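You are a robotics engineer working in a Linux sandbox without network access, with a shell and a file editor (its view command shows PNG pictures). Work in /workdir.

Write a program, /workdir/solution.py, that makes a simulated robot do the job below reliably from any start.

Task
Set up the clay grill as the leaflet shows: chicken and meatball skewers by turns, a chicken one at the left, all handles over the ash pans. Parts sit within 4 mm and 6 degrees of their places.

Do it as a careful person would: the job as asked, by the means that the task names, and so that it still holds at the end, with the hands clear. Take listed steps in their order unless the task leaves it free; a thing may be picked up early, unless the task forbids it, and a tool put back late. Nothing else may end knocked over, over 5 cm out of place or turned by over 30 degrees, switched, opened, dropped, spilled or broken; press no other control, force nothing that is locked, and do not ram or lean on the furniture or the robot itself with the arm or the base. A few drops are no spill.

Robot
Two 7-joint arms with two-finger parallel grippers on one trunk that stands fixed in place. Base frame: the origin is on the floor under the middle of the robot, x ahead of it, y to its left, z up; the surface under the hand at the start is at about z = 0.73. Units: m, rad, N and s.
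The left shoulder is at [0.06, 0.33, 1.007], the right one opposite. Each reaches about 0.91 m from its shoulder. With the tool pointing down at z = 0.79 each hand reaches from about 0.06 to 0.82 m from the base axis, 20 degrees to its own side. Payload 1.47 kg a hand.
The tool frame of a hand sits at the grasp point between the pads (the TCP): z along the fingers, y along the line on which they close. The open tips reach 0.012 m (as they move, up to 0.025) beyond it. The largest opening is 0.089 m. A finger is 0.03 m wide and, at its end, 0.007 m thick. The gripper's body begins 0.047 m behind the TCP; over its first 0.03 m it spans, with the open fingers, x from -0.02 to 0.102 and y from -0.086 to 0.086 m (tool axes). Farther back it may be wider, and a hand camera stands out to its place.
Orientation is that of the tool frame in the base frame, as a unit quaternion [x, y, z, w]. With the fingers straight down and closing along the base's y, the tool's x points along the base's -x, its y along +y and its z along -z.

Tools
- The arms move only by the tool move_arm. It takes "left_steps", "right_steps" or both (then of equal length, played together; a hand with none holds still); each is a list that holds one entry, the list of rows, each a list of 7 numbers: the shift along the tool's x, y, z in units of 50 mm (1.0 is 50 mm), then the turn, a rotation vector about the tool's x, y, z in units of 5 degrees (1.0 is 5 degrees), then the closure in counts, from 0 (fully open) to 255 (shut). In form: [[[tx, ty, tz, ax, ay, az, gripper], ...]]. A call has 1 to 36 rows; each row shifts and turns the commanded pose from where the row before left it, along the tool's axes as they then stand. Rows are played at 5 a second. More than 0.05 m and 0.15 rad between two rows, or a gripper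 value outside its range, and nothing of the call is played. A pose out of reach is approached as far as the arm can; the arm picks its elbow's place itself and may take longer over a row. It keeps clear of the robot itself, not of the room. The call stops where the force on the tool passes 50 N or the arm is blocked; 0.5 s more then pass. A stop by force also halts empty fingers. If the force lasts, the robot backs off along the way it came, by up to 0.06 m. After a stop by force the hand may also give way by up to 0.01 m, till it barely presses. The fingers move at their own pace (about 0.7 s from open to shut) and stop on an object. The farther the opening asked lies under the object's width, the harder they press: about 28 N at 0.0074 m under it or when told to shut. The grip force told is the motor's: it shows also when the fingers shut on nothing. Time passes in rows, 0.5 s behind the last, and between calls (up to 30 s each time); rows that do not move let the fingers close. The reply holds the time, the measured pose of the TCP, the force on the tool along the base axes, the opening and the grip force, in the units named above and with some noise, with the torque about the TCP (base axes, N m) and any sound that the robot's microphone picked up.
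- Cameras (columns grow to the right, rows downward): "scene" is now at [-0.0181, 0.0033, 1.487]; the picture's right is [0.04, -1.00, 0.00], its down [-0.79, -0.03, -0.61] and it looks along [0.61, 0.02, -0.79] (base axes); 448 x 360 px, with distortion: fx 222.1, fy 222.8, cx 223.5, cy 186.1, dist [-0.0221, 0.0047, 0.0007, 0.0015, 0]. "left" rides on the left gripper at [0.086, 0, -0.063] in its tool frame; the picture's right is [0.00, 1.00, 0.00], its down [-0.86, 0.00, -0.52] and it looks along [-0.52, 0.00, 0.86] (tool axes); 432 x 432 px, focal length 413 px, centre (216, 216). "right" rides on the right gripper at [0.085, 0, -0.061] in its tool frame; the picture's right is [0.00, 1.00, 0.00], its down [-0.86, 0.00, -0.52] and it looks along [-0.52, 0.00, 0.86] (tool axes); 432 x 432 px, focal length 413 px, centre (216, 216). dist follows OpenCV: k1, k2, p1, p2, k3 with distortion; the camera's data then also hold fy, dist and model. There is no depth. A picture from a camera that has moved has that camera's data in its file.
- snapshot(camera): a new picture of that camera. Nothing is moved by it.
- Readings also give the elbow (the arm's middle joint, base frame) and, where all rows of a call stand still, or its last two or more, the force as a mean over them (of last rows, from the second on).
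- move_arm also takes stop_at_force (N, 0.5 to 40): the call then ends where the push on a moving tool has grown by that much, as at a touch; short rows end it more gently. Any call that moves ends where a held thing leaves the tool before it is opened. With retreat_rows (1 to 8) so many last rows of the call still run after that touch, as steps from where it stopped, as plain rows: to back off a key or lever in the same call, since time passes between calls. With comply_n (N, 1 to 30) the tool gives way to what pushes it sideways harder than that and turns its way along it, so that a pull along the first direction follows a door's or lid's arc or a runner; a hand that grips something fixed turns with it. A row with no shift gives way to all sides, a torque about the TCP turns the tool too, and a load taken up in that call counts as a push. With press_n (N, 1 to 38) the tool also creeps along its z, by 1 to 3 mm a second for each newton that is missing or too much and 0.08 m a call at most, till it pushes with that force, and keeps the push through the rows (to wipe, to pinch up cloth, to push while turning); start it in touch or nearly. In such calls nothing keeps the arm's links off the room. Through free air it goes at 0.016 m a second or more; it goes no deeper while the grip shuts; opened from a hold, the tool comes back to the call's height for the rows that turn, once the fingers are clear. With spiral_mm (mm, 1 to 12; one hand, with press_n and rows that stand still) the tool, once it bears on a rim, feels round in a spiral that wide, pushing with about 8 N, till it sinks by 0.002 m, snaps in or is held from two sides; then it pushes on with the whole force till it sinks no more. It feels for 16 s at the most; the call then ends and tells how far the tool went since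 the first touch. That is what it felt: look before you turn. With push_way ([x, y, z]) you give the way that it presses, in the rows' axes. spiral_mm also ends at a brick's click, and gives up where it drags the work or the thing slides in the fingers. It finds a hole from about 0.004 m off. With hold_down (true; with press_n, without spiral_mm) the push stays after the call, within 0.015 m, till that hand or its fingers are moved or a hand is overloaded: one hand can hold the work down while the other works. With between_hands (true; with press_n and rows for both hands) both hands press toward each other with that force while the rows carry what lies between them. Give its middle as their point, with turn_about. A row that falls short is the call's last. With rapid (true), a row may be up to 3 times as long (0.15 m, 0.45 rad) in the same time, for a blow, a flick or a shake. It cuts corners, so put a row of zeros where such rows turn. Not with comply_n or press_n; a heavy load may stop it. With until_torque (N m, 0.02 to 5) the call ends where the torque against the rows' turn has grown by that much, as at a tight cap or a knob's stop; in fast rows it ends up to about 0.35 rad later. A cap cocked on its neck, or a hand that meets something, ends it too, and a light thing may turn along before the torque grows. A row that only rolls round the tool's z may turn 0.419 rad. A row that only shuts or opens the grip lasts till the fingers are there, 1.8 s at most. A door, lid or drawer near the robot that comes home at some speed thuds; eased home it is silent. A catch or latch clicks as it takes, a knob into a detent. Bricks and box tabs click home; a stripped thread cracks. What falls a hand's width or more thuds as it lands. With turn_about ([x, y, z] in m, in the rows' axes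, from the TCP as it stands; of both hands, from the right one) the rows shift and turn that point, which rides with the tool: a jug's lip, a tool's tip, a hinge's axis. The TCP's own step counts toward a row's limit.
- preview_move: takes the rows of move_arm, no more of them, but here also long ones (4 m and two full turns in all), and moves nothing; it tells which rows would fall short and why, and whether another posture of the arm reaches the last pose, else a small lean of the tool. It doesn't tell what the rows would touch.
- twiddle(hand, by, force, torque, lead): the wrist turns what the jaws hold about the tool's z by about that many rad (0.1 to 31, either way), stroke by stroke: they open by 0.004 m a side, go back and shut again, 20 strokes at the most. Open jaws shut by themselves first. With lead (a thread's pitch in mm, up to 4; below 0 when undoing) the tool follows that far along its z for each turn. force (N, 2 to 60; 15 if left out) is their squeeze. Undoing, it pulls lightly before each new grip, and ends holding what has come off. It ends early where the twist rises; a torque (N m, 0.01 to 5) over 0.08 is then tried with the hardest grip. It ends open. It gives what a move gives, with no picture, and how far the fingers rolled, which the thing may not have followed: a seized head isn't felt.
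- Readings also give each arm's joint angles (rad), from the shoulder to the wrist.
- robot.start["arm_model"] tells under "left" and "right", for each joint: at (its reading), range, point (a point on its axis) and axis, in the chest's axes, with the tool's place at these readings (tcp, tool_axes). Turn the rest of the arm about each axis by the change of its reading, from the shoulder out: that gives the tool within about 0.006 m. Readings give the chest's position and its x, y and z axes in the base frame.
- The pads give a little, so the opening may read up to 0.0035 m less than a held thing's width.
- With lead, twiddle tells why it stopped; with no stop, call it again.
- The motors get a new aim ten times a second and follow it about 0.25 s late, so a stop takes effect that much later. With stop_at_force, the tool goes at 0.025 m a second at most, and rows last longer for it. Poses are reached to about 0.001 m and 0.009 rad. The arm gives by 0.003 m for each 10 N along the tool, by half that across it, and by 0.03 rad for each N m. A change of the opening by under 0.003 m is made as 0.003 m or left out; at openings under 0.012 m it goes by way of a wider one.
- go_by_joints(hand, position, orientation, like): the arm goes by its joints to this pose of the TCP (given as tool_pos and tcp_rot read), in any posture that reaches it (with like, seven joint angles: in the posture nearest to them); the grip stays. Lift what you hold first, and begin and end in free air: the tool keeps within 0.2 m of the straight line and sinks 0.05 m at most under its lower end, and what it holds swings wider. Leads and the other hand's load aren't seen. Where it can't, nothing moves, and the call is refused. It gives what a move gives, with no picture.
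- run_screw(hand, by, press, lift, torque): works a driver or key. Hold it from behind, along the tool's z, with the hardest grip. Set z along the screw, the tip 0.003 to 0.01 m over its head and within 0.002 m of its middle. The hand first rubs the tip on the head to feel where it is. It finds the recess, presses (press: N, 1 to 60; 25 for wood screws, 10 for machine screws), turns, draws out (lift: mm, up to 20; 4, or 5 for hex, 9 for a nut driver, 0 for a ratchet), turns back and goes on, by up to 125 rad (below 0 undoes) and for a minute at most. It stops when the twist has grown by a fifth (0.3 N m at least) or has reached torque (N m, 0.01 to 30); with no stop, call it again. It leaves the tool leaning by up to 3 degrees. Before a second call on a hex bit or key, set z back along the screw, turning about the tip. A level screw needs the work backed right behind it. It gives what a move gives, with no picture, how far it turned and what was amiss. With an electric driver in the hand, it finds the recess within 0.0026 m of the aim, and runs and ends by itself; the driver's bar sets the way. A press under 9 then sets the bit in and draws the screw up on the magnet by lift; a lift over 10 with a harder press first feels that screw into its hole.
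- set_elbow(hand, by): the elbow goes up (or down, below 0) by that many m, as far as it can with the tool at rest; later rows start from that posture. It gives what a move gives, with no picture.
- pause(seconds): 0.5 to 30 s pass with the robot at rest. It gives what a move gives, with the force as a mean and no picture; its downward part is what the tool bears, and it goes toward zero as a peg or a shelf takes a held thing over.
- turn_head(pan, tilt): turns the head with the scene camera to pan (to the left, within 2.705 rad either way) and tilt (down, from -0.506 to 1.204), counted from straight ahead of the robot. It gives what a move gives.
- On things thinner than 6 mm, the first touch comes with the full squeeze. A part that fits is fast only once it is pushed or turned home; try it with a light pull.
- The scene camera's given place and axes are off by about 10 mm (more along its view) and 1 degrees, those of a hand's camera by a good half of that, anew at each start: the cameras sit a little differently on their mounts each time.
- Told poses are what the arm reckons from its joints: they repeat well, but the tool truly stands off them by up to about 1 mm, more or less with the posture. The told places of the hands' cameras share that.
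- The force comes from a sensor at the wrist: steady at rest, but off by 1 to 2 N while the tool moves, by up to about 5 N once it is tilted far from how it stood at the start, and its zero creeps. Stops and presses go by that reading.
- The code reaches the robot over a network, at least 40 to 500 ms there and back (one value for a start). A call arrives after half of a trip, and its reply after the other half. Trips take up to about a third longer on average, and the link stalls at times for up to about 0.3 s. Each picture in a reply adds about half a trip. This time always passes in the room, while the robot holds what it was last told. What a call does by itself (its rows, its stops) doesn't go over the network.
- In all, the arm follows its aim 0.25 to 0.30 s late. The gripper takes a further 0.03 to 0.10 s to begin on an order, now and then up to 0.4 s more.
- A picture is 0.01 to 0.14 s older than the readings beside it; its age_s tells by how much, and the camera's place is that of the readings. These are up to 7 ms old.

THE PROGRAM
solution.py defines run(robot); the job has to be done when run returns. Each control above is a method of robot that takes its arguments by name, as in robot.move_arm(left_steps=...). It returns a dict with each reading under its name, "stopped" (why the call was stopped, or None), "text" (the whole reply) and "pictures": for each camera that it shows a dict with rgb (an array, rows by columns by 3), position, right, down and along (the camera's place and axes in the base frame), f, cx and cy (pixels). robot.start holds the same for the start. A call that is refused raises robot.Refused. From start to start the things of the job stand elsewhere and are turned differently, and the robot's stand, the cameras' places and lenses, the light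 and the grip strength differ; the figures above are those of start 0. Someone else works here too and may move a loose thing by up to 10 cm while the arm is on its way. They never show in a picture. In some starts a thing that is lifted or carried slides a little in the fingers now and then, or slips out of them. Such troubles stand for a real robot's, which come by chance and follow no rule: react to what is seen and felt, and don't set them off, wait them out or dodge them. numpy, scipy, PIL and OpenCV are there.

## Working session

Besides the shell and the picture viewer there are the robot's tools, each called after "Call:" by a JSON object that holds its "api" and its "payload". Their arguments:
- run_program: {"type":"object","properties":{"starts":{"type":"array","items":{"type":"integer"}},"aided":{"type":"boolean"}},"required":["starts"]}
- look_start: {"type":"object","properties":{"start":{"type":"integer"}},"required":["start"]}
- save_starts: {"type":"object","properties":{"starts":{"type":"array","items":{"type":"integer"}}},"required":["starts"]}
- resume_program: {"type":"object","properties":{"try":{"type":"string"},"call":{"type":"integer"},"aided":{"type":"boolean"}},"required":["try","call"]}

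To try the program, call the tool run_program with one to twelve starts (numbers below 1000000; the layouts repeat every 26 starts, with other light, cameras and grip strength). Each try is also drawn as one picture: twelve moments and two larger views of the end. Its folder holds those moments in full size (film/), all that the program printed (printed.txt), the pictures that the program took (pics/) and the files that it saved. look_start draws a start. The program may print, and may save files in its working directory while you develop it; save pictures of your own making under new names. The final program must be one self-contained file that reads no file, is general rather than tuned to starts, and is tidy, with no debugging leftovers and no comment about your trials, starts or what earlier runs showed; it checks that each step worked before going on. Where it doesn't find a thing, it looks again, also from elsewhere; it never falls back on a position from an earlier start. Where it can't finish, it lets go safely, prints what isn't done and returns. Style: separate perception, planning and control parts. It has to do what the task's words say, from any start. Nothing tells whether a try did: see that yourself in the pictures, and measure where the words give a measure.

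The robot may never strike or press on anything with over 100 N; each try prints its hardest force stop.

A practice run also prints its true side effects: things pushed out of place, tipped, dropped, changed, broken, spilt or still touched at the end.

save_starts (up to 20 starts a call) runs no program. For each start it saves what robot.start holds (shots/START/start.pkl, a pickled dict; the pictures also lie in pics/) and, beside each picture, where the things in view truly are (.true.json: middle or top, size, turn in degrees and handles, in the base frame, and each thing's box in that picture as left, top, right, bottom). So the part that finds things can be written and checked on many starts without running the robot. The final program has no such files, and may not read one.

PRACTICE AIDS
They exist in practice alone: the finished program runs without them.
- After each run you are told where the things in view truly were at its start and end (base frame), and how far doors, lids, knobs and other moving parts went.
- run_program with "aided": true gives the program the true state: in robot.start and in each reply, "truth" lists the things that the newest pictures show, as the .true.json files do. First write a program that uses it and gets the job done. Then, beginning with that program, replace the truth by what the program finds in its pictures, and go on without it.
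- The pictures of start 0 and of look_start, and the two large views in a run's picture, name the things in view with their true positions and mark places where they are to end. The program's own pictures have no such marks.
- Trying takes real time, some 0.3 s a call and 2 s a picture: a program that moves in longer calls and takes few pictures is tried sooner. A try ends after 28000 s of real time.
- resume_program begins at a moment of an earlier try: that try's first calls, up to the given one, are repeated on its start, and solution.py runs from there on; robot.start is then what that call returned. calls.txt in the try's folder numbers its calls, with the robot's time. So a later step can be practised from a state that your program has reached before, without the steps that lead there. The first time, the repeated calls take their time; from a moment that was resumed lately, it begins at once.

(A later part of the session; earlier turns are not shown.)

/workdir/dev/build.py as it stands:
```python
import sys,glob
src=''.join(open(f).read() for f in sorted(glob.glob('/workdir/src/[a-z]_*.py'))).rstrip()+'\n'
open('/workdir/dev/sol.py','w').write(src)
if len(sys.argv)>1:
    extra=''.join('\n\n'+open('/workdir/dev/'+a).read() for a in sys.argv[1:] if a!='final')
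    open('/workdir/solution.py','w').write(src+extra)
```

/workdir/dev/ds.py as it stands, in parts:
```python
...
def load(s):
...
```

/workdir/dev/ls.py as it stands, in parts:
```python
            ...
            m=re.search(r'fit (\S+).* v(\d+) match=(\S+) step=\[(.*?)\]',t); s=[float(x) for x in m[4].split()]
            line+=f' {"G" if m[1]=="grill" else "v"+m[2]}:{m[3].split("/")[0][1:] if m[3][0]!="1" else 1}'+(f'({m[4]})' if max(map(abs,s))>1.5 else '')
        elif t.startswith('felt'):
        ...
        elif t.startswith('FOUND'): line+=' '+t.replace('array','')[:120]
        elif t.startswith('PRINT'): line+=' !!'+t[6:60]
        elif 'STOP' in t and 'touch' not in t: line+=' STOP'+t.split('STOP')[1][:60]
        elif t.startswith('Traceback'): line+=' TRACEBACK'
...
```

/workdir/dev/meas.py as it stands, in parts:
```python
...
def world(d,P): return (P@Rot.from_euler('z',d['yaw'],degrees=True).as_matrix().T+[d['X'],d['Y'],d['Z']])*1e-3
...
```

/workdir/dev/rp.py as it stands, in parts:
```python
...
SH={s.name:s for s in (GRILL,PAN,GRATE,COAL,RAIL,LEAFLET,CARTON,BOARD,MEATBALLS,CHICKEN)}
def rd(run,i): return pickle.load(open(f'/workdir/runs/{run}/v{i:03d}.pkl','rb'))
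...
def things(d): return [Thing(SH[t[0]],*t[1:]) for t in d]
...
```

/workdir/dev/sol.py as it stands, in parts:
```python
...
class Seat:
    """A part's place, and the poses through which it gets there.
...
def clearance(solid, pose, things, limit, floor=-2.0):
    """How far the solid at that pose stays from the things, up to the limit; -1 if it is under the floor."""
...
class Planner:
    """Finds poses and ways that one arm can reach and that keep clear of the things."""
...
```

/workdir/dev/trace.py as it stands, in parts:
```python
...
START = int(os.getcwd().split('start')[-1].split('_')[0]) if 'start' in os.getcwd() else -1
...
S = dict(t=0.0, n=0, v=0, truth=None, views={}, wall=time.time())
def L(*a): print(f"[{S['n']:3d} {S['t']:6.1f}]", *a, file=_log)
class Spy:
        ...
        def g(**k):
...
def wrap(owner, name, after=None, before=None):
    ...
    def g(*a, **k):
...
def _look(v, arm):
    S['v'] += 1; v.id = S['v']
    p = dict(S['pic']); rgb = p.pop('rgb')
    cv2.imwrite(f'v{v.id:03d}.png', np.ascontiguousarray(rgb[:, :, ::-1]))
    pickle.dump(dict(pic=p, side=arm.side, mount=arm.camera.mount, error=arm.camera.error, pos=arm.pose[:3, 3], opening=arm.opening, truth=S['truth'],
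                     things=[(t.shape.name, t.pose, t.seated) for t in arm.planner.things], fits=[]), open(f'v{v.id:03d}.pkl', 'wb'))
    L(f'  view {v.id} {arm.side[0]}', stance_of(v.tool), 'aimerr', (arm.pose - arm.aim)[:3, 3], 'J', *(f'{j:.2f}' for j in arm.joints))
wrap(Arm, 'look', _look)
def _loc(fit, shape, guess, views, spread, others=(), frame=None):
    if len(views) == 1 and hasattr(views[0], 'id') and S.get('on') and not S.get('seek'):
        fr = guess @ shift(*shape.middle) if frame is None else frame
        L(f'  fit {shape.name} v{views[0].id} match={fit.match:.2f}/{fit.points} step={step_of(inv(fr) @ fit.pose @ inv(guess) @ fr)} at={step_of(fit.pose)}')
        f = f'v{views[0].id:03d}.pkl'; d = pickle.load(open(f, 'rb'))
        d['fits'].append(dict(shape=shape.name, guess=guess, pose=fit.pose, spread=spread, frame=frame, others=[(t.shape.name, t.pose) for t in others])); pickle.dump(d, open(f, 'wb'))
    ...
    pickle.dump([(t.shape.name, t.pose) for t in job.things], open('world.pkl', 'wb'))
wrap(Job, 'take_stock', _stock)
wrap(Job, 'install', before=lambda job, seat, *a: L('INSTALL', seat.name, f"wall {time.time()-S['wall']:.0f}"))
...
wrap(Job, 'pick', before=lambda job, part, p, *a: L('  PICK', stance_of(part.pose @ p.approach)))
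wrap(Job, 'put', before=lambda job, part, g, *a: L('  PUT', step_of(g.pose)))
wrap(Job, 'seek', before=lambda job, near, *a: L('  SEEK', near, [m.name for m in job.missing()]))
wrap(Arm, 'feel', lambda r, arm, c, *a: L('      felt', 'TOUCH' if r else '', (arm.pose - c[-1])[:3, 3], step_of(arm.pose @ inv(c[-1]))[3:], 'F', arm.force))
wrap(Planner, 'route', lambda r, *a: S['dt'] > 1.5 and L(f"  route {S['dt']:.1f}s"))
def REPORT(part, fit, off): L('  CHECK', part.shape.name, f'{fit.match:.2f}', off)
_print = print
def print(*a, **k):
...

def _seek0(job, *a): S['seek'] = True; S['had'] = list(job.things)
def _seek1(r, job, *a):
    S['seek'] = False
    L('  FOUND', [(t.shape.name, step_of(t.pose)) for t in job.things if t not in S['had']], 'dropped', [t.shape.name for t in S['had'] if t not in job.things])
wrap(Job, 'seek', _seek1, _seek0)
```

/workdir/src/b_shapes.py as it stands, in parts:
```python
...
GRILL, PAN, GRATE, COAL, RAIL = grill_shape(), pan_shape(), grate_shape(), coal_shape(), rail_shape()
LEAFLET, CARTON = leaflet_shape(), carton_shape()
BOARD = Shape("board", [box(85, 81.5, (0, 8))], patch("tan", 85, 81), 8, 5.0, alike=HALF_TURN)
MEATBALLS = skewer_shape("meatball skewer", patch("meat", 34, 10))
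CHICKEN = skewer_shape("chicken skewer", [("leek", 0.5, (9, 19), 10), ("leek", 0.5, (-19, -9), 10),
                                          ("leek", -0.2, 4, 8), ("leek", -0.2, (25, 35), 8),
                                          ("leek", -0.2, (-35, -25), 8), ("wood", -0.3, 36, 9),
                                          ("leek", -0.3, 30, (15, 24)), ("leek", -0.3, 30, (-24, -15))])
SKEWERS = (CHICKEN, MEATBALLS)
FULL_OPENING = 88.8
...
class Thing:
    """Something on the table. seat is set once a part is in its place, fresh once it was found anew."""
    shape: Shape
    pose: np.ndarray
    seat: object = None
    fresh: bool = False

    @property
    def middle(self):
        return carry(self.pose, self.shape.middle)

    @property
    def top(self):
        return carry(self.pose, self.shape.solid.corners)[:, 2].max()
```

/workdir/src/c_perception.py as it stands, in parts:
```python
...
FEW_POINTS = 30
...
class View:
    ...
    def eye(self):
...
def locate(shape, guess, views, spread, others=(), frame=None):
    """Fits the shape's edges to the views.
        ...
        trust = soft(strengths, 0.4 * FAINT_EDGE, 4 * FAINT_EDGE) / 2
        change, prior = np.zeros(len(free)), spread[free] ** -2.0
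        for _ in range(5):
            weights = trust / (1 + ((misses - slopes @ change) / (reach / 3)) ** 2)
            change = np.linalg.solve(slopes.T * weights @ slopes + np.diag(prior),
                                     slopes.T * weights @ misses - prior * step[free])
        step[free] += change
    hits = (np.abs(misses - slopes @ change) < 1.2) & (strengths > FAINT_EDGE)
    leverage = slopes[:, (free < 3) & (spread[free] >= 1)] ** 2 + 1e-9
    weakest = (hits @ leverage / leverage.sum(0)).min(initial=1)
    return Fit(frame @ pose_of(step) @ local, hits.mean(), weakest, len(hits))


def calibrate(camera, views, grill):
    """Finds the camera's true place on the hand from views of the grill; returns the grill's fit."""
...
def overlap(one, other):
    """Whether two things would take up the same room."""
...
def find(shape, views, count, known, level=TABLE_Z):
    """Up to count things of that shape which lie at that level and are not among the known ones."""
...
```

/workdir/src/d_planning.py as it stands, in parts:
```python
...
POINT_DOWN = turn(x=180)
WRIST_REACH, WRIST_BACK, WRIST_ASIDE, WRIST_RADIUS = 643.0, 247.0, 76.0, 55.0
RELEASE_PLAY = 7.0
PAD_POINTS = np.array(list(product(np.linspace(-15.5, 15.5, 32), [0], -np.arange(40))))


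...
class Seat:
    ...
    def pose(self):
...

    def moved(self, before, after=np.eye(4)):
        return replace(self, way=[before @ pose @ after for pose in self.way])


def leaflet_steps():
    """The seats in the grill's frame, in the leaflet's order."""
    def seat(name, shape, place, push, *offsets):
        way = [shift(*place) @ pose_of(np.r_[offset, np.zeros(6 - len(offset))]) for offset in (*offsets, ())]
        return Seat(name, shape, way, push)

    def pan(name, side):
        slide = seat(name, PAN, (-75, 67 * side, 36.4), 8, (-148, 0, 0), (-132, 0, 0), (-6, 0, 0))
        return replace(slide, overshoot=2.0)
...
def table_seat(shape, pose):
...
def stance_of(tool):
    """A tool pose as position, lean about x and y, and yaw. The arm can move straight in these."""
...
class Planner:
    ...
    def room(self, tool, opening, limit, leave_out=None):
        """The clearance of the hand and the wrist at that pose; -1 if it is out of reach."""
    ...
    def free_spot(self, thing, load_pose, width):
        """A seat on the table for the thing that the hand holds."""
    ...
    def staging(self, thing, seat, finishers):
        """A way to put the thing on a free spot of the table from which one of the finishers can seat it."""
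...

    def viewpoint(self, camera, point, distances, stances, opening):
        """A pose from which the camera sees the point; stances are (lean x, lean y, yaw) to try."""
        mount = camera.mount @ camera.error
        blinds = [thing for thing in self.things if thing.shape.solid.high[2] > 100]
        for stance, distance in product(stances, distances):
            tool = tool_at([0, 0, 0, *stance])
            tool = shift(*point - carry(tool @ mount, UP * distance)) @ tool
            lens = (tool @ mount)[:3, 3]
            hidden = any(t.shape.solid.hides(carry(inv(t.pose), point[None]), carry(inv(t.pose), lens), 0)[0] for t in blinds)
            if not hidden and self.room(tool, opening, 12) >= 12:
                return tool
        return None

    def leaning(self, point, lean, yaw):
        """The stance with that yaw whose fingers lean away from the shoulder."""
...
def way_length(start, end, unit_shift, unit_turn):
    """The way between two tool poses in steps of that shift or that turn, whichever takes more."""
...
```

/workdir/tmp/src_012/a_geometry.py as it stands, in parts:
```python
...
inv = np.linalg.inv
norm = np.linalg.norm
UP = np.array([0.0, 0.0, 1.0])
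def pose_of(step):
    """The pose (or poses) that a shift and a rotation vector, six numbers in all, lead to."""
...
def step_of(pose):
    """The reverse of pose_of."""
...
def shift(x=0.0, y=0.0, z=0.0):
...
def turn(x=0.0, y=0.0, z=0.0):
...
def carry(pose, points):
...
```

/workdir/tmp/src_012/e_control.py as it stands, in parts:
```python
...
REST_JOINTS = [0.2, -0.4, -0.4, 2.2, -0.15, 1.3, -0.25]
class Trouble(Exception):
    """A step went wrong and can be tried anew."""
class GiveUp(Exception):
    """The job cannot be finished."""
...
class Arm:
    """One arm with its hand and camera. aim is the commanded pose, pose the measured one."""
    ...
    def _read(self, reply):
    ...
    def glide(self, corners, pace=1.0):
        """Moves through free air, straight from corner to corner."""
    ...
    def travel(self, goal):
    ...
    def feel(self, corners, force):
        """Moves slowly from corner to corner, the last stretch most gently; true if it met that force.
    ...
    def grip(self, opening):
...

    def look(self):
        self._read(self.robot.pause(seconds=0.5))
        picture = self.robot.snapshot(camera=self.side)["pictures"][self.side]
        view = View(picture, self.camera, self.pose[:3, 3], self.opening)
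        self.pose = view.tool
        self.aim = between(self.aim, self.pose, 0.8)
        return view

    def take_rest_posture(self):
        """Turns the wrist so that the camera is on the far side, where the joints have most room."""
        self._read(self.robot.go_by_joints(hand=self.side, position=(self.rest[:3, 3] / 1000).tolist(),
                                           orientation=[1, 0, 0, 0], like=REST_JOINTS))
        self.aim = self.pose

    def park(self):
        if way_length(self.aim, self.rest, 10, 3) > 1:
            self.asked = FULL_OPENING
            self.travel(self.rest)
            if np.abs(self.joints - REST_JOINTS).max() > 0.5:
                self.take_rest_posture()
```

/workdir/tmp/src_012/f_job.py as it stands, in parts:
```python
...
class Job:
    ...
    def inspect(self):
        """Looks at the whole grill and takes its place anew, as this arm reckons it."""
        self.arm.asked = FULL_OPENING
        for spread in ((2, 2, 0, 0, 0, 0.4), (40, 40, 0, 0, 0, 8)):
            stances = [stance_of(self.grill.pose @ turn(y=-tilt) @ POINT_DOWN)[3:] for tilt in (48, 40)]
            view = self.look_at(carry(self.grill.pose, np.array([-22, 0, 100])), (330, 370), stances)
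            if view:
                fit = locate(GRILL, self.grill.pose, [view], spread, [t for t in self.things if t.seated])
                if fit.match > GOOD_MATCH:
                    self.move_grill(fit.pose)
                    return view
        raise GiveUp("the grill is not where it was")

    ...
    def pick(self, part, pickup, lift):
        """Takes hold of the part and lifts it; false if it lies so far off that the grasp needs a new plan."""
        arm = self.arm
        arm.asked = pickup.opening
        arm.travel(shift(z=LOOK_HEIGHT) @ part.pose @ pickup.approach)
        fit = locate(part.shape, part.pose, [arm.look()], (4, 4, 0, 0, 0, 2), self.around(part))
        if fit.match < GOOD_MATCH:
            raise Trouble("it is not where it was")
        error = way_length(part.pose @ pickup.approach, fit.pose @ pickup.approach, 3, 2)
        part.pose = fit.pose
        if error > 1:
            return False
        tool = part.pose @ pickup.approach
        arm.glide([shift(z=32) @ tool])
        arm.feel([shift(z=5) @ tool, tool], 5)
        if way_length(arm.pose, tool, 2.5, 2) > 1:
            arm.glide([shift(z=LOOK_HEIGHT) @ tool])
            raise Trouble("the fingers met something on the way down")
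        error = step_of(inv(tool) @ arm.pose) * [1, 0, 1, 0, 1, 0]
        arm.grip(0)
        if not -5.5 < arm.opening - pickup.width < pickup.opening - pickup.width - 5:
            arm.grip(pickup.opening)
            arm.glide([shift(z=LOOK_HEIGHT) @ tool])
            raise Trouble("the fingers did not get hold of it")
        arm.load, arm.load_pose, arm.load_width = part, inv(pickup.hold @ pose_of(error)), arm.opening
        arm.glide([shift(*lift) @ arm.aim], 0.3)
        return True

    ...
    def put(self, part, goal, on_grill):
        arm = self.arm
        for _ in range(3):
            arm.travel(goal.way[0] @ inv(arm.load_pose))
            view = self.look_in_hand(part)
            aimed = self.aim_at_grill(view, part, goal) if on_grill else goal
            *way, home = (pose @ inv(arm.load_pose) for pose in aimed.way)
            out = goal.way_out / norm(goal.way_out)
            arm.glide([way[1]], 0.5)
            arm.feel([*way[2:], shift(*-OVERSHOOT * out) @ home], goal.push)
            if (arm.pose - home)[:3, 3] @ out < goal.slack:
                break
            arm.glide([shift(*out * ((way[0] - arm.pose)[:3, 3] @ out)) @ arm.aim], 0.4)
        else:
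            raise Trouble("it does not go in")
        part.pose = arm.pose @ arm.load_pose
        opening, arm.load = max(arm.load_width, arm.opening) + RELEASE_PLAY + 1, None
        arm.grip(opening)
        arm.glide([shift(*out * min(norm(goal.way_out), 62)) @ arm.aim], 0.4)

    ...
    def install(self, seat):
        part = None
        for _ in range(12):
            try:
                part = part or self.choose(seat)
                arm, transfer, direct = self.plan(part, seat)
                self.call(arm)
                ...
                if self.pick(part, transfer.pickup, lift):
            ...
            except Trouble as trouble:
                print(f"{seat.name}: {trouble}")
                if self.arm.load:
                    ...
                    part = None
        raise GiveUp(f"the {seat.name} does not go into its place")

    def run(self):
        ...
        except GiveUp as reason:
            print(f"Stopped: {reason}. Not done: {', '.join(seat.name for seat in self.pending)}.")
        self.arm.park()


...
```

```bash
cd /workdir; python3 - <<'E'
p='src/b_shapes.py'; s=open(p).read()
s=s.replace('''    """Something on the table. seat is set once a part is in its place, fresh once it was found anew."""
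    shape: Shape
    pose: np.ndarray
    seat: object = None
    fresh: bool = False
''','''    """Something on the table; seat is set once a part is in its place."""
    shape: Shape
    pose: np.ndarray
    seat: object = None
''')
open(p,'w').write(s)
p='src/c_perception.py'; s=open(p).read()
s=s.replace('''    leverage = slopes[:, (free < 3) & (spread[free] >= 1)] ** 2 + 1e-9
    weakest = (hits @ leverage / leverage.sum(0)).min(initial=1)
''','''    leverage = slopes[:, (free < 3) & (spread[free] >= 1)] ** 2
    weakest = 1 - (~hits @ leverage / (leverage.sum(0) + leverage.max(initial=1e-9))).max(initial=0)
''')
open(p,'w').write(s)
p='src/e_control.py'; s=open(p).read()
s=s.replace('''        """Turns the wrist so that the camera is on the far side, where the joints have most room."""
        self._read(self.robot.go_by_joints(hand=self.side, position=(self.rest[:3, 3] / 1000).tolist(),
                                           orientation=[1, 0, 0, 0], like=REST_JOINTS))
        self.aim = self.pose
''','''        """Turns the wrist so that the camera is on the far side, where the joints have most room."""
        for _ in range(2):
            try:
                self._read(self.robot.go_by_joints(hand=self.side, position=(self.rest[:3, 3] / 1000).tolist(),
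                                                   orientation=[1, 0, 0, 0], like=REST_JOINTS))
                self.aim = self.pose
                return
            except self.robot.Refused:
                self.glide([shift(*(self.rest - self.aim)[:3, 3]) @ self.aim])
''')
s=s.replace('''    def look(self):
''','''    def release(self, way_out):
        """Lets go of the load where it is and draws back by that shift."""
        self.load.pose, self.load = self.pose @ self.load_pose, None
        self.grip(max(self.load_width, self.opening) + RELEASE_PLAY + 1)
        self.glide([shift(*way_out) @ self.aim], 0.4)

    def look(self):
''')
open(p,'w').write(s)
p='src/d_planning.py'; s=open(p).read()
s=s.replace('''    def moved(self, before, after=np.eye(4)):
        return replace(self, way=[before @ pose @ after for pose in self.way])
''','''    def moved(self, before, after=np.eye(4)):
        return replace(self, way=[before @ pose @ after for pose in self.way])

    def nearest(self, pose):
        """Of the poses in which a part fills this seat, the nearest to that one."""
        return min((self.pose @ same for same in self.shape.alike), key=lambda place: norm(place - pose))

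    def holds(self, part):
        middle = shift(*self.shape.middle)
        off = step_of(inv(self.nearest(part.pose) @ middle) @ part.pose @ middle)
        return norm(off[:3]) < SEAT_SHIFT and norm(off[3:]) < SEAT_TURN
''')
s=s.replace('''RELEASE_PLAY = 7.0
''','''RELEASE_PLAY = 7.0
SEAT_SHIFT, SEAT_TURN = 3.0, 4.0
''')
open(p,'w').write(s)
E
git -C /workdir status >/dev/null 2>&1; rm src/f_job.py
cat > src/f_scout.py <<'E'
# ------------------------------------------------------------------------------------------------
# Looking round
# ------------------------------------------------------------------------------------------------

FIXTURES = ((LEAFLET, 1), (BOARD, 2), (CARTON, 1))
PARTS = ((PAN, 2), (GRATE, 2), (COAL, 6), (RAIL, 2), (CHICKEN, 3), (MEATBALLS, 3))
FIRST_SPOTS = ((500, 420), (800, 420), (790, 130), (500, 130))
MORE_SPOTS = ((420, 540), (660, 560), (850, 520), (840, 280), (650, 280), (640, 20), (420, 20), (420, 280))
SURVEY_HEIGHT = 420.0
CAMERA_PLUMB = 31.0
FLAT_PLAY = (3, 3, 0, 0, 0, 2)
SEAT_PLAY = {PAN: (4, 0.7, 0, 0, 0, 0.3), RAIL: (1, 1.5, 3, 1.2, 0, 0.3)}


class Scout:
    """Looks with the hand cameras and keeps the list of things up to date. arm is the working arm."""

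    def __init__(self, robot):
        self.things = []
        self.arms = [Arm(robot, side, self.things) for side in ("left", "right")]
        self.arm = None
        self.grill = None

    def call(self, arm):
        """Makes that arm the working one; the other goes out of the way."""
        if self.arm and arm is not self.arm:
            self.arm.park()
        self.arm = arm

    def look_at(self, point, distances, stances):
        arm = self.arm
        arm.asked = FULL_OPENING
        tool = arm.planner.viewpoint(arm.camera, np.array(point), distances, stances)
        if tool is None:
            return None
        arm.travel(tool)
        return arm.look()

    def sweep(self, arm, spots):
        """Views of these spots of the table from above."""
        self.call(arm)
        heights, stances = (SURVEY_HEIGHT, SURVEY_HEIGHT + 50), [(0, -CAMERA_PLUMB, 0), (0, -45, 0)]
        return [view for view in (self.look_at([x, y, TABLE_Z], heights, stances) for x, y in spots) if view]

    def halves(self, spots):
        """For each arm, the working one first, the spots on its side of the table."""
        return [(arm, [(x, arm.sign * y) for x, y in spots])
                for arm in sorted(self.arms, key=lambda arm: arm is not self.arm)]

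    def take_stock(self):
        for arm in self.arms:
            arm.take_rest_posture()
        for spots in (FIRST_SPOTS, MORE_SPOTS, FIRST_SPOTS):
            views = [view for half in self.halves(spots) for view in self.sweep(*half)]
            if self.set_up_cameras(views):
                self.find_things(views)
                self.search(self.halves(MORE_SPOTS) + self.halves(FIRST_SPOTS), views)
                return
        raise GiveUp("the cameras do not make out the grill")

    def set_up_cameras(self, views):
        """Finds the grill, and learns from it where the cameras truly sit; true if that worked."""
        self.things[:] = find(GRILL, views, 1, [])
        if not self.things:
            return False
        self.grill = self.things[0]
        self.things += find(LEAFLET, views, 1, self.things)
        if not all(self.set_up_camera(arm) for arm, _ in self.halves([])):
            return False
        del self.things[1:]
        return True

    def set_up_camera(self, arm):
        self.call(arm)
        point = carry(self.grill.pose, UP * 100)
        views = []
        for distance in (240, 280):
            views.append(self.look_at(point, (distance + 60, distance + 90), [(0, -40, 0)]))
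            for lean, yaw in ((15, 80), (12, 0), (15, -80)):
                views.append(self.look_at(point, (distance, distance + 30), [arm.planner.leaning(point, lean, yaw)]))
            fit = calibrate(arm.camera, [view for view in views if view], self.grill.pose)
            if fit and fit.fair:
                self.grill.pose = fit.pose
                return True
        return False

    def count(self, shape):
        return sum(thing.shape is shape for thing in self.things)

    def missing(self):
        return [shape for shape, count in PARTS if self.count(shape) < count]

    def around(self, thing):
        return [other for other in self.things if other is not thing and norm(other.middle - thing.middle) < 350]

    def on_grill(self, thing):
        x, y, z = carry(inv(self.grill.pose), thing.middle)
        return z > 30 and -170 < x < 90 and abs(y) < 160

    def find_things(self, views):
        board = TABLE_Z + BOARD.solid.high[2]
        for shape, count in FIXTURES + PARTS:
            for level in (board, TABLE_Z) if shape in SKEWERS else (TABLE_Z, board):
                if self.count(shape) < count:
                    self.things += find(shape, views, count - self.count(shape), self.things, level)

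    def forget_moved(self, views):
        """Drops the loose things whose places the views show to be empty."""
        for thing in list(self.things):
            if thing.top < TABLE_Z + 40:
                fit = locate(thing.shape, thing.pose, views, (1, 1, 0, 0, 0, 0.5), self.around(thing))
                if fit.points > 0.3 * len(thing.shape.points) and fit.match < 0.3:
                    self.things.remove(thing)

    def search(self, sweeps, views=(), at_least=0):
        """Takes one sweep after the other, that many at least, until no part is missing."""
        for done, sweep in enumerate(sweeps):
            if done >= at_least and not self.missing():
                return
            views = [*views, *self.sweep(*sweep)]
            if views:
                self.forget_moved(views)
                self.find_things(views)
        if self.missing():
            raise GiveUp(f"one {self.missing()[0].name} is not to be found")

    def seek(self, part, thorough):
        """Finds a part anew on the table, looking first where it was; returns it as it now lies."""
        if part in self.things:
            self.things.remove(part)
        known, (x, y, _) = list(self.things), part.middle
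        self.call(min(self.arms, key=lambda arm: norm(arm.planner.shoulder - part.middle) - 150 * (arm is self.arm)))
        self.search([(self.arm, [(min(x, 820), y)]), *self.halves(FIRST_SPOTS), *self.halves(MORE_SPOTS)],
                    at_least=3 if thorough else 1)
        found = [thing for thing in self.things if thing.shape is part.shape and thing not in known]
        return min(found, key=lambda thing: norm(thing.middle - part.middle))

    def move_grill(self, pose):
        change = pose @ inv(self.grill.pose)
        for thing in [thing for thing in self.things if self.on_grill(thing)]:
            thing.pose = change @ thing.pose

    def inspect(self, swing=0):
        """Looks at the whole grill and takes its place anew, as this arm reckons it; returns the view."""
        for found_anew in (False, True):
            stances = [stance_of(self.grill.pose @ turn(z=swing) @ turn(y=-tilt) @ POINT_DOWN)[3:] for tilt in (48, 40)]
            view = self.look_at(carry(self.grill.pose, np.array([-22, 0, 100])), (330, 370), stances)
            if view:
                seated = [thing for thing in self.things if thing.seat]
                fit = locate(GRILL, self.grill.pose, [view], (2, 2, 0, 0, 0, 0.4), seated)
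                if fit.firm or (fit.fair and found_anew):
                    self.move_grill(fit.pose)
                    return view
            x, y, _ = self.grill.middle
            for grill in find(GRILL, self.sweep(self.arm, [(x - 60, y), (x + 60, y)]), 1, []):
                self.move_grill(grill.pose)
        raise GiveUp("the grill is not to be found")

    def sight(self, part, seat, views):
        """Takes the part's pose from the views, if they show it in or near that seat."""
        place = seat.moved(self.grill.pose).nearest(part.pose)
        others = self.around(part)
        guesses = ((place, SEAT_PLAY.get(part.shape, FLAT_PLAY), 0.0), (place, (5, 5, 5, 6, 6, 6), 0.15),
                   (part.pose, (5, 5, 5, 6, 6, 6), 0.15), (place, (14, 14, 10, 12, 12, 15), 0.2))
        best = 0.0
        for guess, spread, handicap in guesses:
            if best + handicap < 1:
                fit = locate(part.shape, guess, views, spread, others)
                taken = any(overlap(Thing(part.shape, fit.pose), other) for other in others if other.shape is part.shape)
                if fit.firm and not taken and fit.match - handicap > best:
                    best, part.pose = fit.match - handicap, fit.pose
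        return best > 0


E
cat > src/g_job.py <<'E'
# ------------------------------------------------------------------------------------------------
# The job
# ------------------------------------------------------------------------------------------------

LOOK_HEIGHT = 45.0
MOST_TRIES = 14
MOST_REPAIRS = 6


class Job:
    """Brings the parts to their seats one by one. troubles counts what went wrong at the present seat."""

    def __init__(self, robot):
        self.scout = Scout(robot)
        self.pending = leaflet_steps()
        self.troubles = 0
        self.origin = None
        self.refused = robot.Refused

    @property
    def arm(self):
        return self.scout.arm

    @property
    def wary(self):
        """A fit that is only fair counts as a trouble, until fresh looks have not made it better."""
        return self.troubles < 2

    def plan(self, part, seat):
        """The arm and the transfer that bring the part to its seat, or else nearer to it; or None."""
        arms = self.scout.arms
        seat = seat.moved(self.scout.grill.pose)
        for direct in (True, False):
            options = [(arm, arm.planner.transfer(part, seat) if direct
                        else arm.planner.staging(part, seat, [other.planner for other in arms])) for arm in arms]
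            options = [(arm, transfer, direct) for arm, transfer in options if transfer]
            if options:
                return min(options, key=lambda option: option[1].cost - 0.7 * (option[0] is self.arm))
        return None

    def choose(self, seat):
        """A loose part for that seat: one that lies on the grill, else the outermost one on its side."""
        scout = self.scout
        place = carry(scout.grill.pose @ seat.pose, seat.shape.middle)
        side = 0 if seat.shape in SKEWERS else np.sign(seat.pose[1, 3])

        def merit(thing):
            aside = thing.middle[1] - scout.grill.middle[1]
            distance = norm(thing.middle - place)
            return 2000 - distance if scout.on_grill(thing) else (side * aside if side else abs(aside)) - distance / 100

        loose = [thing for thing in scout.things if thing.shape is seat.shape and not thing.seat]
        for part in sorted(loose, key=merit, reverse=True):
            if self.plan(part, seat):
                return part
        raise GiveUp(f"there is no way to take hold of a {seat.shape.name}")

    def pick(self, part, pickup, lift):
        """Takes hold of the part and lifts it; false if it lies so far off that the grasp needs a new plan."""
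        arm, on_grill = self.arm, self.scout.on_grill(part)
        arm.asked = pickup.opening
        planned = part.pose @ pickup.approach
        arm.travel(shift(*lift) @ planned)
        spread = (2, 2, 1.5, 1.5, 1.5, 1.5) if on_grill else (4, 4, 0, 0, 0, 2)
        fit = locate(part.shape, part.pose, [arm.look()], spread, self.scout.around(part))
        if fit.firm or (fit.fair and not self.wary):
            part.pose = fit.pose
        elif not on_grill:
            raise Trouble("it is not where it was")
        tool = part.pose @ pickup.approach
        if way_length(planned, tool, 3, 2) > 1:
            return False
        out = lift / norm(lift)
        arm.glide([shift(*32 * out) @ tool])
        arm.feel([shift(*5 * out) @ tool, tool], 5)
        if way_length(arm.pose, tool, 2.5, 2) > 1:
            arm.glide([shift(*lift) @ tool])
            raise Trouble("the fingers met something on their way")
        error = step_of(inv(tool) @ arm.pose) * [1, 0, 1, 0, 1, 0]
        arm.grip(0)
        if not -5.5 < arm.opening - pickup.width < pickup.opening - pickup.width - 5:
            arm.grip(pickup.opening)
            arm.glide([shift(*lift) @ tool])
            raise Trouble("the fingers did not get hold of it")
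        arm.load, arm.load_pose, arm.load_width = part, inv(pickup.hold @ pose_of(error)), arm.opening
        self.origin = None if on_grill else arm.pose
        arm.glide([shift(*lift) @ arm.aim], 0.3)
        return True

    def take_aim(self, goal):
        """Finds how the load lies in the fingers; returns the goal as the same view shows the grill."""
        arm, scout = self.arm, self.scout
        part, view = arm.load, arm.look()
        guess, fingers = view.tool @ arm.load_pose, view.tool @ shift(z=15)
        fit = locate(part.shape, guess, [view], (1.5, 0.5, 1.5, 0.3, 2, 0.3), frame=fingers)
        if not fit.firm:
            fit = locate(part.shape, guess, [view], (8, 0.5, 8, 0.3, 12, 0.3), frame=fingers)
        if fit.firm:
            arm.load_pose = inv(view.tool) @ fit.pose
        elif self.wary:
            raise Trouble("it does not lie in the fingers as it should")
        part.pose = view.tool @ arm.load_pose
        blinds = [part] + [thing for thing in scout.things if thing.seat]
        fit = locate(GRILL, scout.grill.pose, [view], (1.2, 1.2, 0, 0, 0, 0.15), blinds)
        if fit.firm:
            return goal.moved(fit.pose @ inv(scout.grill.pose))
        if fit.points > 2 * FEW_POINTS and self.wary:
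            raise Trouble("the grill is not where it was")
        return goal

    def put(self, goal, on_grill):
        """Brings the load to the goal by feel and lets go of it there."""
        arm = self.arm
        depth = norm(goal.way_out)
        out = goal.way_out / depth
        for _ in range(3):
            arm.travel(goal.way[0] @ inv(arm.load_pose))
            aimed = self.take_aim(goal) if on_grill else goal
            *way, home = (pose @ inv(arm.load_pose) for pose in aimed.way)
            arm.glide([way[1]], 0.5)
            arm.feel([*way[2:], shift(*-goal.overshoot * out) @ home], goal.push)
            if (arm.pose - home)[:3, 3] @ out < goal.slack:
                arm.release(out * min(depth, 62))
                return
            arm.glide([shift(*out * ((way[0] - arm.pose)[:3, 3] @ out)) @ arm.aim], 0.4)
        raise Trouble("it does not go in")

    def set_down(self):
        """Puts the load back where it lay on the table, or else on a free spot."""
        arm, origin, self.origin = self.arm, self.origin, None
        if origin is not None:
            goal = table_seat(arm.load.shape, origin @ arm.load_pose)
        else:
            goal = arm.planner.free_spot(arm.load, arm.load_pose, arm.load_width)
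        if goal is None:
            raise GiveUp("there is no free spot on the table")
        self.put(goal, False)

    def relocate(self, part, seat):
        """Finds the grill and the part anew; returns the part as it now lies, and the views of the grill."""
        scout = self.scout
        views = [scout.inspect()]
        if scout.on_grill(part):
            if scout.sight(part, seat, views):
                return part, views
            views.append(scout.inspect(swing=-30 * self.arm.sign))
            if scout.sight(part, seat, views):
                return part, views
        return scout.seek(part, thorough=not self.wary), views

    def install(self, seat):
        """Brings a part to the seat; returns the views that show it there."""
        self.troubles = 0
        part = self.choose(seat)
        # A rail's notches repeat, so a close look cannot tell whether it was shifted lengthwise.
        unsure = self.scout.on_grill(part) or part.shape is RAIL
        for _ in range(MOST_TRIES):
            try:
                if self.arm.load:
                    self.set_down()
                if unsure:
                    part, views = self.relocate(part, seat)
                    if seat.moved(self.scout.grill.pose).holds(part):
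                        part.seat = seat
                        return views
                plan = self.plan(part, seat)
                if plan is None:
                    part = self.choose(seat)
                    plan = self.plan(part, seat)
                arm, transfer, direct = plan
                self.scout.call(arm)
                lift = seat.moved(self.scout.grill.pose).way_out if self.scout.on_grill(part) else UP * LOOK_HEIGHT
                unsure = False
                if self.pick(part, transfer.pickup, lift):
                    self.put(transfer.goal, direct)
                    unsure = direct
            except Trouble as trouble:
                print(f"{seat.name}: {trouble}")
                self.troubles += 1
                unsure = True
        raise GiveUp(f"the {seat.name} does not go into its place")

    def disturbed(self, shape, views):
        """Frees and returns the seats of that shape's layer whose parts the views no longer show in them."""
        scout, seats = self.scout, []
        layer = SKEWERS if shape in SKEWERS else (shape,)
        for part in [thing for thing in scout.things if thing.seat and thing.shape in layer]:
            if not (scout.sight(part, part.seat, views) and part.seat.moved(scout.grill.pose).holds(part)):
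                seats.append(part.seat)
                part.seat = None
        return seats

    def clear_hands(self):
        arm = self.arm
        if arm.load:
            try:
                self.set_down()
            except (Trouble, GiveUp):
                if arm.load:
                    arm.feel([shift(z=TABLE_Z - (arm.pose @ arm.load_pose)[2, 3]) @ arm.aim], 4)
                    arm.release(UP * LOOK_HEIGHT)
        arm.park()

    def run(self):
        try:
            self.scout.take_stock()
            for _ in range(len(self.pending) + MOST_REPAIRS):
                if self.pending:
                    views = self.install(self.pending[0])
                    self.pending[:1] = self.disturbed(self.pending[0].shape, views)
        except (GiveUp, Trouble, self.refused) as reason:
            print(f"Stopped: {reason}.")
        try:
            if self.arm:
                self.clear_hands()
        except (Trouble, self.refused) as reason:
            print(f"The hands may not be clear: {reason}.")
        print(f"Not done: {', '.join(seat.name for seat in self.pending)}." if self.pending else "The grill is set up.")


def run(robot):
    Job(robot).run()
E
python3 - <<'E'
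p='/workdir/src/d_planning.py'; s=open(p).read()
s=s.replace("def viewpoint(self, camera, point, distances, stances, opening):","def viewpoint(self, camera, point, distances, stances):").replace("self.room(tool, opening, 12) >= 12","self.room(tool, FULL_OPENING, 12) >= 12")
open(p,'w').write(s)
E
```

```text
(no output)
```

```bash
cd /workdir; python3 - <<'E'
p='src/f_scout.py'; s=open(p).read()
s=s.replace("z > 30 and -170 < x < 90 and abs(y) < 160","z > 30 and abs(x) < 90 and abs(y) < 160")
s=s.replace('''    def halves(self, spots):
        """For each arm, the working one first, the spots on its side of the table."""
        return [(arm, [(x, arm.sign * y) for x, y in spots])
                for arm in sorted(self.arms, key=lambda arm: arm is not self.arm)]
''','''    def arms_in_turn(self):
        return sorted(self.arms, key=lambda arm: arm is not self.arm)

    def halves(self, spots):
        """For each arm, the spots on its side of the table."""
        return [(arm, [(x, arm.sign * y) for x, y in spots]) for arm in self.arms_in_turn()]
''')
s=s.replace("for arm, _ in self.halves([])):","for arm in self.arms_in_turn()):")
open(p,'w').write(s)
p='dev/trace.py'; s=open(p).read()
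s=s.replace("t.seated","bool(t.seat)").replace("wrap(Job, 'take_stock'","wrap(Scout, 'take_stock'")
s=s.replace('''wrap(Job, 'put', before=lambda job, part, g, *a: L('  PUT', step_of(g.pose)))
wrap(Job, 'seek', before=lambda job, near, *a: L('  SEEK', near, [m.name for m in job.missing()]))
''','''wrap(Job, 'put', before=lambda job, g, *a: L('  PUT', step_of(g.pose)))
wrap(Scout, 'seek', before=lambda job, part, *a, **k: L('  SEEK', part.middle, k))
def _sight(r, sc, part, seat, views):
    S['quiet'] = False
    m = shift(*part.shape.middle); off = step_of(inv(seat.moved(sc.grill.pose).nearest(part.pose) @ m) @ part.pose @ m)
    if not r or not part.seat or not seat.moved(sc.grill.pose).holds(part): L('  CHECK', seat.name, 'seen' if r else 'UNSEEN', off)
def _sight0(sc, part, *a): S['quiet'] = bool(part.seat)
wrap(Scout, 'sight', _sight, _sight0)
''')
s=s.replace("def REPORT(part, fit, off): L('  CHECK', part.shape.name, f'{fit.match:.2f}', off)\n","")
s=s.replace("and not S.get('seek'):","and not S.get('seek') and not S.get('quiet'):")
s=s.replace("match={fit.match:.2f}/{fit.points}","match={fit.match:.2f}/{fit.weakest:.2f}/{fit.points}")
s=s.replace("def _seek0(job, *a):","def _seek0(job, *a, **k):").replace("def _seek1(r, job, *a):","def _seek1(r, job, *a, **k):").replace("wrap(Job, 'seek', _seek1","wrap(Scout, 'seek', _seek1")
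s=s.replace("def _loc(fit, shape, guess, views, spread, others=(), frame=None):","def _loc(fit, shape, guess, views, spread, others=(), frame=None):")
open(p,'w').write(s)
E
cd dev; python3 build.py; cat > t12.py <<'E'
# Scout.sight / take_aim criteria on logged views
from rp import *
import sys
from multiprocessing import Pool
def job(run):
    out=[]; n=len(glob.glob(f'/workdir/runs/{run}/v*.pkl')); seats=leaflet_steps()
    for i in range(15,n+1):
        d=rd(run,i); F=d['fits']
        if not F: continue
        if F[0]['shape']=='grill':
            v=view(run,i); T=things(d['things']); g=[t for t in T if t.shape is GRILL][0]
            sc=Scout.__new__(Scout); sc.things=T; sc.grill=g
            f=locate(GRILL,F[0]['guess'],[v],F[0]['spread'],things(F[0]['others']))
            if not f.firm: print(run,i,'inspect not firm',f.match,f.weakest)
            sc.move_grill(f.pose)
            new=F[-1]
            if new['shape']=='grill': continue
            cur=min([t for t in T if t.shape.name==new['shape'] and not t.seat],key=lambda t:norm(t.middle-carry(new['pose'],t.shape.middle)));cur.seat=True
            for t in T:
                if t.seat and (t.shape is cur.shape or (t.shape in SKEWERS and cur.shape in SKEWERS)):
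                    s=min((s for s in seats if s.shape is t.shape),key=lambda s:norm((g.pose@s.pose-t.pose)[:3,3]))
                    r=sc.sight(t,s,[v]); m=shift(*t.shape.middle); off=step_of(inv(s.moved(g.pose).nearest(t.pose)@m)@t.pose@m)
                    out.append(1)
                    if not r or norm(off[:3])>2.4 or norm(off[3:])>3: print(run,i,s.name,r,off)
        elif F[0]['frame'] is not None:
            v=view(run,i); q=F[0]; f=locate(SH[q['shape']],q['guess'],[v],q['spread'],(),q['frame'])
            if not f.firm and F[-1]['shape']=='grill': print(run,i,'hand not firm',q['shape'],round(f.match,2),round(f.weakest,2))
            q=F[-1]
            if q['shape']=='grill':
                f=locate(GRILL,q['guess'],[v],q['spread'],things(q['others']))
                if f.points and not f.firm: print(run,i,'hover grill not firm',round(f.match,2),round(f.weakest,2),f.points)
        else:
            v=view(run,i); q=F[0]; f=locate(SH[q['shape']],q['guess'],[v],q['spread'],things(q['others']))
            if not f.firm: print(run,i,'pick not firm',q['shape'],round(f.match,2),round(f.weakest,2))
    return len(out)
if __name__=='__main__': print(Pool(2).map(job,sys.argv[1:]))
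E
time OMP_NUM_THREADS=1 OPENBLAS_NUM_THREADS=1 python3 t12.py 011_start{0,1,2,3} 012_start{4,5,6,7,8,9}
```

```text
011_start0 20 pick not firm ash pan 0.03 0.02
011_start1 55 pick not firm skewer rail 0.0 0.01
011_start1 62 chicken skewer in notch 1 True [ 1.03  0.93 -3.13 13.46 -0.29 -0.22]
011_start1 65 chicken skewer in notch 1 True [ 0.69  0.67 -2.15 14.11  0.35  0.  ]
011_start1 68 chicken skewer in notch 1 True [ 1.26  0.98 -3.08 13.6  -0.36 -0.18]
011_start1 70 hover grill not firm 1.0 1.0 22
011_start1 71 chicken skewer in notch 1 True [ 1.12  0.73 -2.38 14.21 -0.07 -0.12]
011_start1 74 chicken skewer in notch 1 True [ 1.    0.8  -2.56 14.46 -0.46 -0.2 ]
011_start1 77 chicken skewer in notch 1 True [ 0.94  0.68 -2.35 13.87 -0.27 -0.18]
011_start1 77 meatball skewer in notch 6 True [  0.34  -1.29  -3.19 -12.09   0.07  -0.2 ]
012_start4 61 chicken skewer in notch 1 True [ 0.87  0.81 -2.68 12.93 -0.29  0.09]
012_start4 64 chicken skewer in notch 1 True [ 1.    0.78 -2.67 13.57 -0.18  0.12]
012_start4 67 chicken skewer in notch 1 True [ 0.85  0.53 -2.07 11.42 -0.16  0.07]
012_start4 69 hover grill not firm 1.0 1.0 29
012_start4 70 chicken skewer in notch 1 True [ 0.84  0.37 -1.34 12.93  0.42  0.17]
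012_start4 73 chicken skewer in notch 1 True [ 0.89  0.61 -1.95 13.11  0.42  0.17]
012_start4 76 chicken skewer in notch 1 True [ 0.71  0.1  -0.89 13.04  0.84  0.27]
012_start4 76 meatball skewer in notch 6 True [  0.18  -0.85  -2.71 -10.99   0.9   -0.09]
012_start5 61 charcoal stick 5 True [-0.44  2.41  1.76  6.97 -0.85  0.48]
012_start5 70 chicken skewer in notch 1 True [ 0.96  0.52 -2.08 14.28 -0.25  0.03]
012_start5 73 chicken skewer in notch 1 True [ 0.87  0.4  -1.92 13.36  0.08  0.15]
012_start5 76 chicken skewer in notch 1 True [ 0.7   0.55 -1.45 14.29 -0.19  0.08]
012_start5 79 chicken skewer in notch 1 True [ 0.85  0.72 -2.84 13.29 -0.14  0.07]
012_start5 82 chicken skewer in notch 1 True [ 1.07  1.14 -3.51 11.82 -0.7  -0.08]
012_start5 85 chicken skewer in notch 1 True [ 0.99  0.93 -3.03 13.22 -0.26  0.06]
012_start8 22 left ash pan True [ 2.47 -0.17 -0.    0.    0.   -0.1 ]
012_start8 61 chicken skewer in notch 1 True [ 2.    1.21 -2.83 14.16  0.19  0.21]
012_start8 64 chicken skewer in notch 1 True [ 1.8   1.33 -2.1  14.77  0.12  0.21]
012_start8 67 chicken skewer in notch 1 True [ 1.71  1.4  -1.4  14.45  0.48  0.26]
012_start8 69 hover grill not firm 0.86 0.84 29
012_start8 70 chicken skewer in notch 1 True [ 1.91  0.88 -2.23 13.15  1.02  0.32]
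012_start8 73 chicken skewer in notch 1 True [ 1.94  1.06 -2.69 12.33  0.71  0.28]
012_start8 76 chicken skewer in notch 1 True [ 1.8   0.77 -1.95 12.46  0.96  0.35]
012_start8 76 meatball skewer in notch 6 True [  1.19  -1.46  -4.46 -10.56  -0.34   0.05]
012_start9 53 pick not firm skewer rail 0.76 0.31
012_start9 54 pick not firm skewer rail 0.68 0.33
012_start9 55 hand not firm skewer rail 0.42 0.43
012_start9 56 rear rail True [-0.67 29.8  -9.96 10.59 -1.44 -0.33]
[9, 51, 51, 21, 51, 51, 51, 51, 51, 28]
real	0m35.761s
user	0m56.836s
sys	0m3.250s
```

```bash
cd /workdir; python3 - <<'E'
p='src/f_scout.py'; s=open(p).read()
a=s.index("        guesses = ((place, SEAT_PLAY")
s=s[:a]+'''        guesses = ((place, SEAT_PLAY.get(part.shape, FLAT_PLAY)), (place, (5, 5, 5, 6, 6, 6)),
                   (part.pose, (5, 5, 5, 6, 6, 6)), (place, (14, 14, 10, 12, 12, 15)))
        for guess, spread in guesses:
            fit = locate(part.shape, guess, views, spread, others)
            seen = Thing(part.shape, fit.pose)
            if fit.firm and not any(overlap(seen, other) for other in others if other.shape is part.shape):
                part.pose = fit.pose
                return True
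        return False


'''
open(p,'w').write(s)
E
cat > dev/x3.py <<'E'
# ---- practice-only fault injection
CUR = dict(seat=None, done=set())
wrap(Job, 'install', before=lambda job, seat: CUR.update(seat=seat.name))
def once(names):
    n = CUR['seat']
    if any(k in n for k in names) and n not in CUR['done']:
        CUR['done'].add(n); L('PRINT inject', n); return True
def drop(arm):
    arm.load.pose, arm.load = arm.pose @ arm.load_pose, None
    arm.grip(arm.opening + 6); arm.grip(0)
    raise Trouble('dropped on purpose')
if START % 26 == 0:
    _holds = Seat.holds
    def holds(self, part):
        r = _holds(self, part)
        import inspect as _i
        if r and _i.stack()[1].function == 'install' and once(['left ash', 'left fire', 'stick 2', 'stick 6', 'rear rail', 'notch 3', 'notch 4']): return False
        return r
    Seat.holds = holds
if START % 26 in (1, 3):
    def _p(r, job, *a):
        if r and once(['fire', 'rail', 'notch', 'right ash']): drop(job.arm)
    wrap(Job, 'pick', _p)
if START % 26 == 2:
    def _a(r, job, *a):
        if once(['left ash', 'left fire', 'stick 1', 'stick 5', 'rail', 'notch 3', 'notch 4']): drop(job.arm)
    wrap(Job, 'take_aim', _a)
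E
cd dev; python3 build.py trace.py x3.py; python3 -m pyflakes sol.py 2>/dev/null | head; python3 - <<'E'
import re
p='/workdir/dev/ls.py'; s=open(p).read()
s=s.replace("""{m[3].split("/")[0][1:] if m[3][0]!="1" else 1}'""","""{int(float(m[3].split("/")[0])*100)}'+('' if float(m[3].split('/')[1])>0.5 else 'w'+m[3].split('/')[1][1:])+''""")
s=s.replace("        elif t.startswith('PRINT'): line+=' !!'+t[6:60]","        elif t.startswith('PRINT'): line+=' !!'+t[6:].split(': ')[-1][:60]\n        elif t.startswith('CHECK'):\n            o=[float(x) for x in t.split('[')[1].strip(']').split()]\n            if 'UNSEEN' in t or max(map(abs,o))>2: line+=' '+t")
s=s.replace("line+=' STOP'+t.split('STOP')[1][:60]","line+=' STOP'+t.split('STOP')[1][:45].replace('hand): the','')")
open(p,'w').write(s)
E
cat > t13.py <<'E'
# planning feasibility after a random move of one part
from rp import *
import sys
rng=np.random.default_rng(int(sys.argv[1])); seats=leaflet_steps(); fails=[]
worlds=sorted(glob.glob('/workdir/runs/01[12]_*/world.pkl'))+sorted(glob.glob('/workdir/dev/world1[0-9].pkl'))
order=[PAN,GRATE,COAL,RAIL,CHICKEN,MEATBALLS]
class A: pass
n=0
for trial in range(int(sys.argv[2])):
    w=worlds[rng.integers(len(worlds))]; T=things([t[:2] for t in pickle.load(open(w,'rb'))])
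    parts=[t for t in T if t.shape in order]; p=parts[rng.integers(len(parts))]
    for k in range(30):
        a=rng.uniform(0,2*np.pi); r=rng.uniform(40,100); pose=shift(r*np.cos(a),r*np.sin(a))@p.pose
        c=carry(pose,p.shape.solid.corners)
        oth=[t for t in T if t is not p and not (p.shape in SKEWERS and t.shape is BOARD)]
        if c[:,0].min()>370 and c[:,0].max()<990 and abs(c[:,1]).max()<620 and clearance(p.shape.solid,pose,oth,10)>=10: break
    else: continue
    p.pose=pose; n+=1
    job=Job.__new__(Job); sc=job.scout=Scout.__new__(Scout); sc.things=T; sc.grill=T[0]; sc.arms=[]
    for s in (1,-1):
        a=A(); a.planner=Planner(np.array([60,330*s,1007.]),T); sc.arms.append(a)
    sc.arm=sc.arms[0]
    for seat in seats:
        try:
            part=job.choose(seat); arm,tr,direct=job.plan(part,seat)
        except GiveUp:
            print('FAIL',w[14:26],seat.name,'moved',p.shape.name,step_of(p.pose)[[0,1,5]].round(),[step_of(t.pose)[[0,1,5]].round() for t in T if t.shape is seat.shape and not t.seat],flush=True)
            fails.append((seat.name,[(t.shape.name,t.pose,bool(t.seat)) for t in T])); pickle.dump(fails,open(f'/tmp/fails{sys.argv[1]}.pkl','wb'))
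            break
        part.pose=sc.grill.pose@seat.pose; part.seat=seat
        if part is p: break
    if n%20==0: print('n',n,flush=True)
print('done',n)
E
OMP_NUM_THREADS=1 OPENBLAS_NUM_THREADS=1 nohup nice python3 t13.py 1 250 > /tmp/t13_1.txt 2>&1 &
sleep 45; cat /tmp/t13_1.txt
```

```text
(no output)
```

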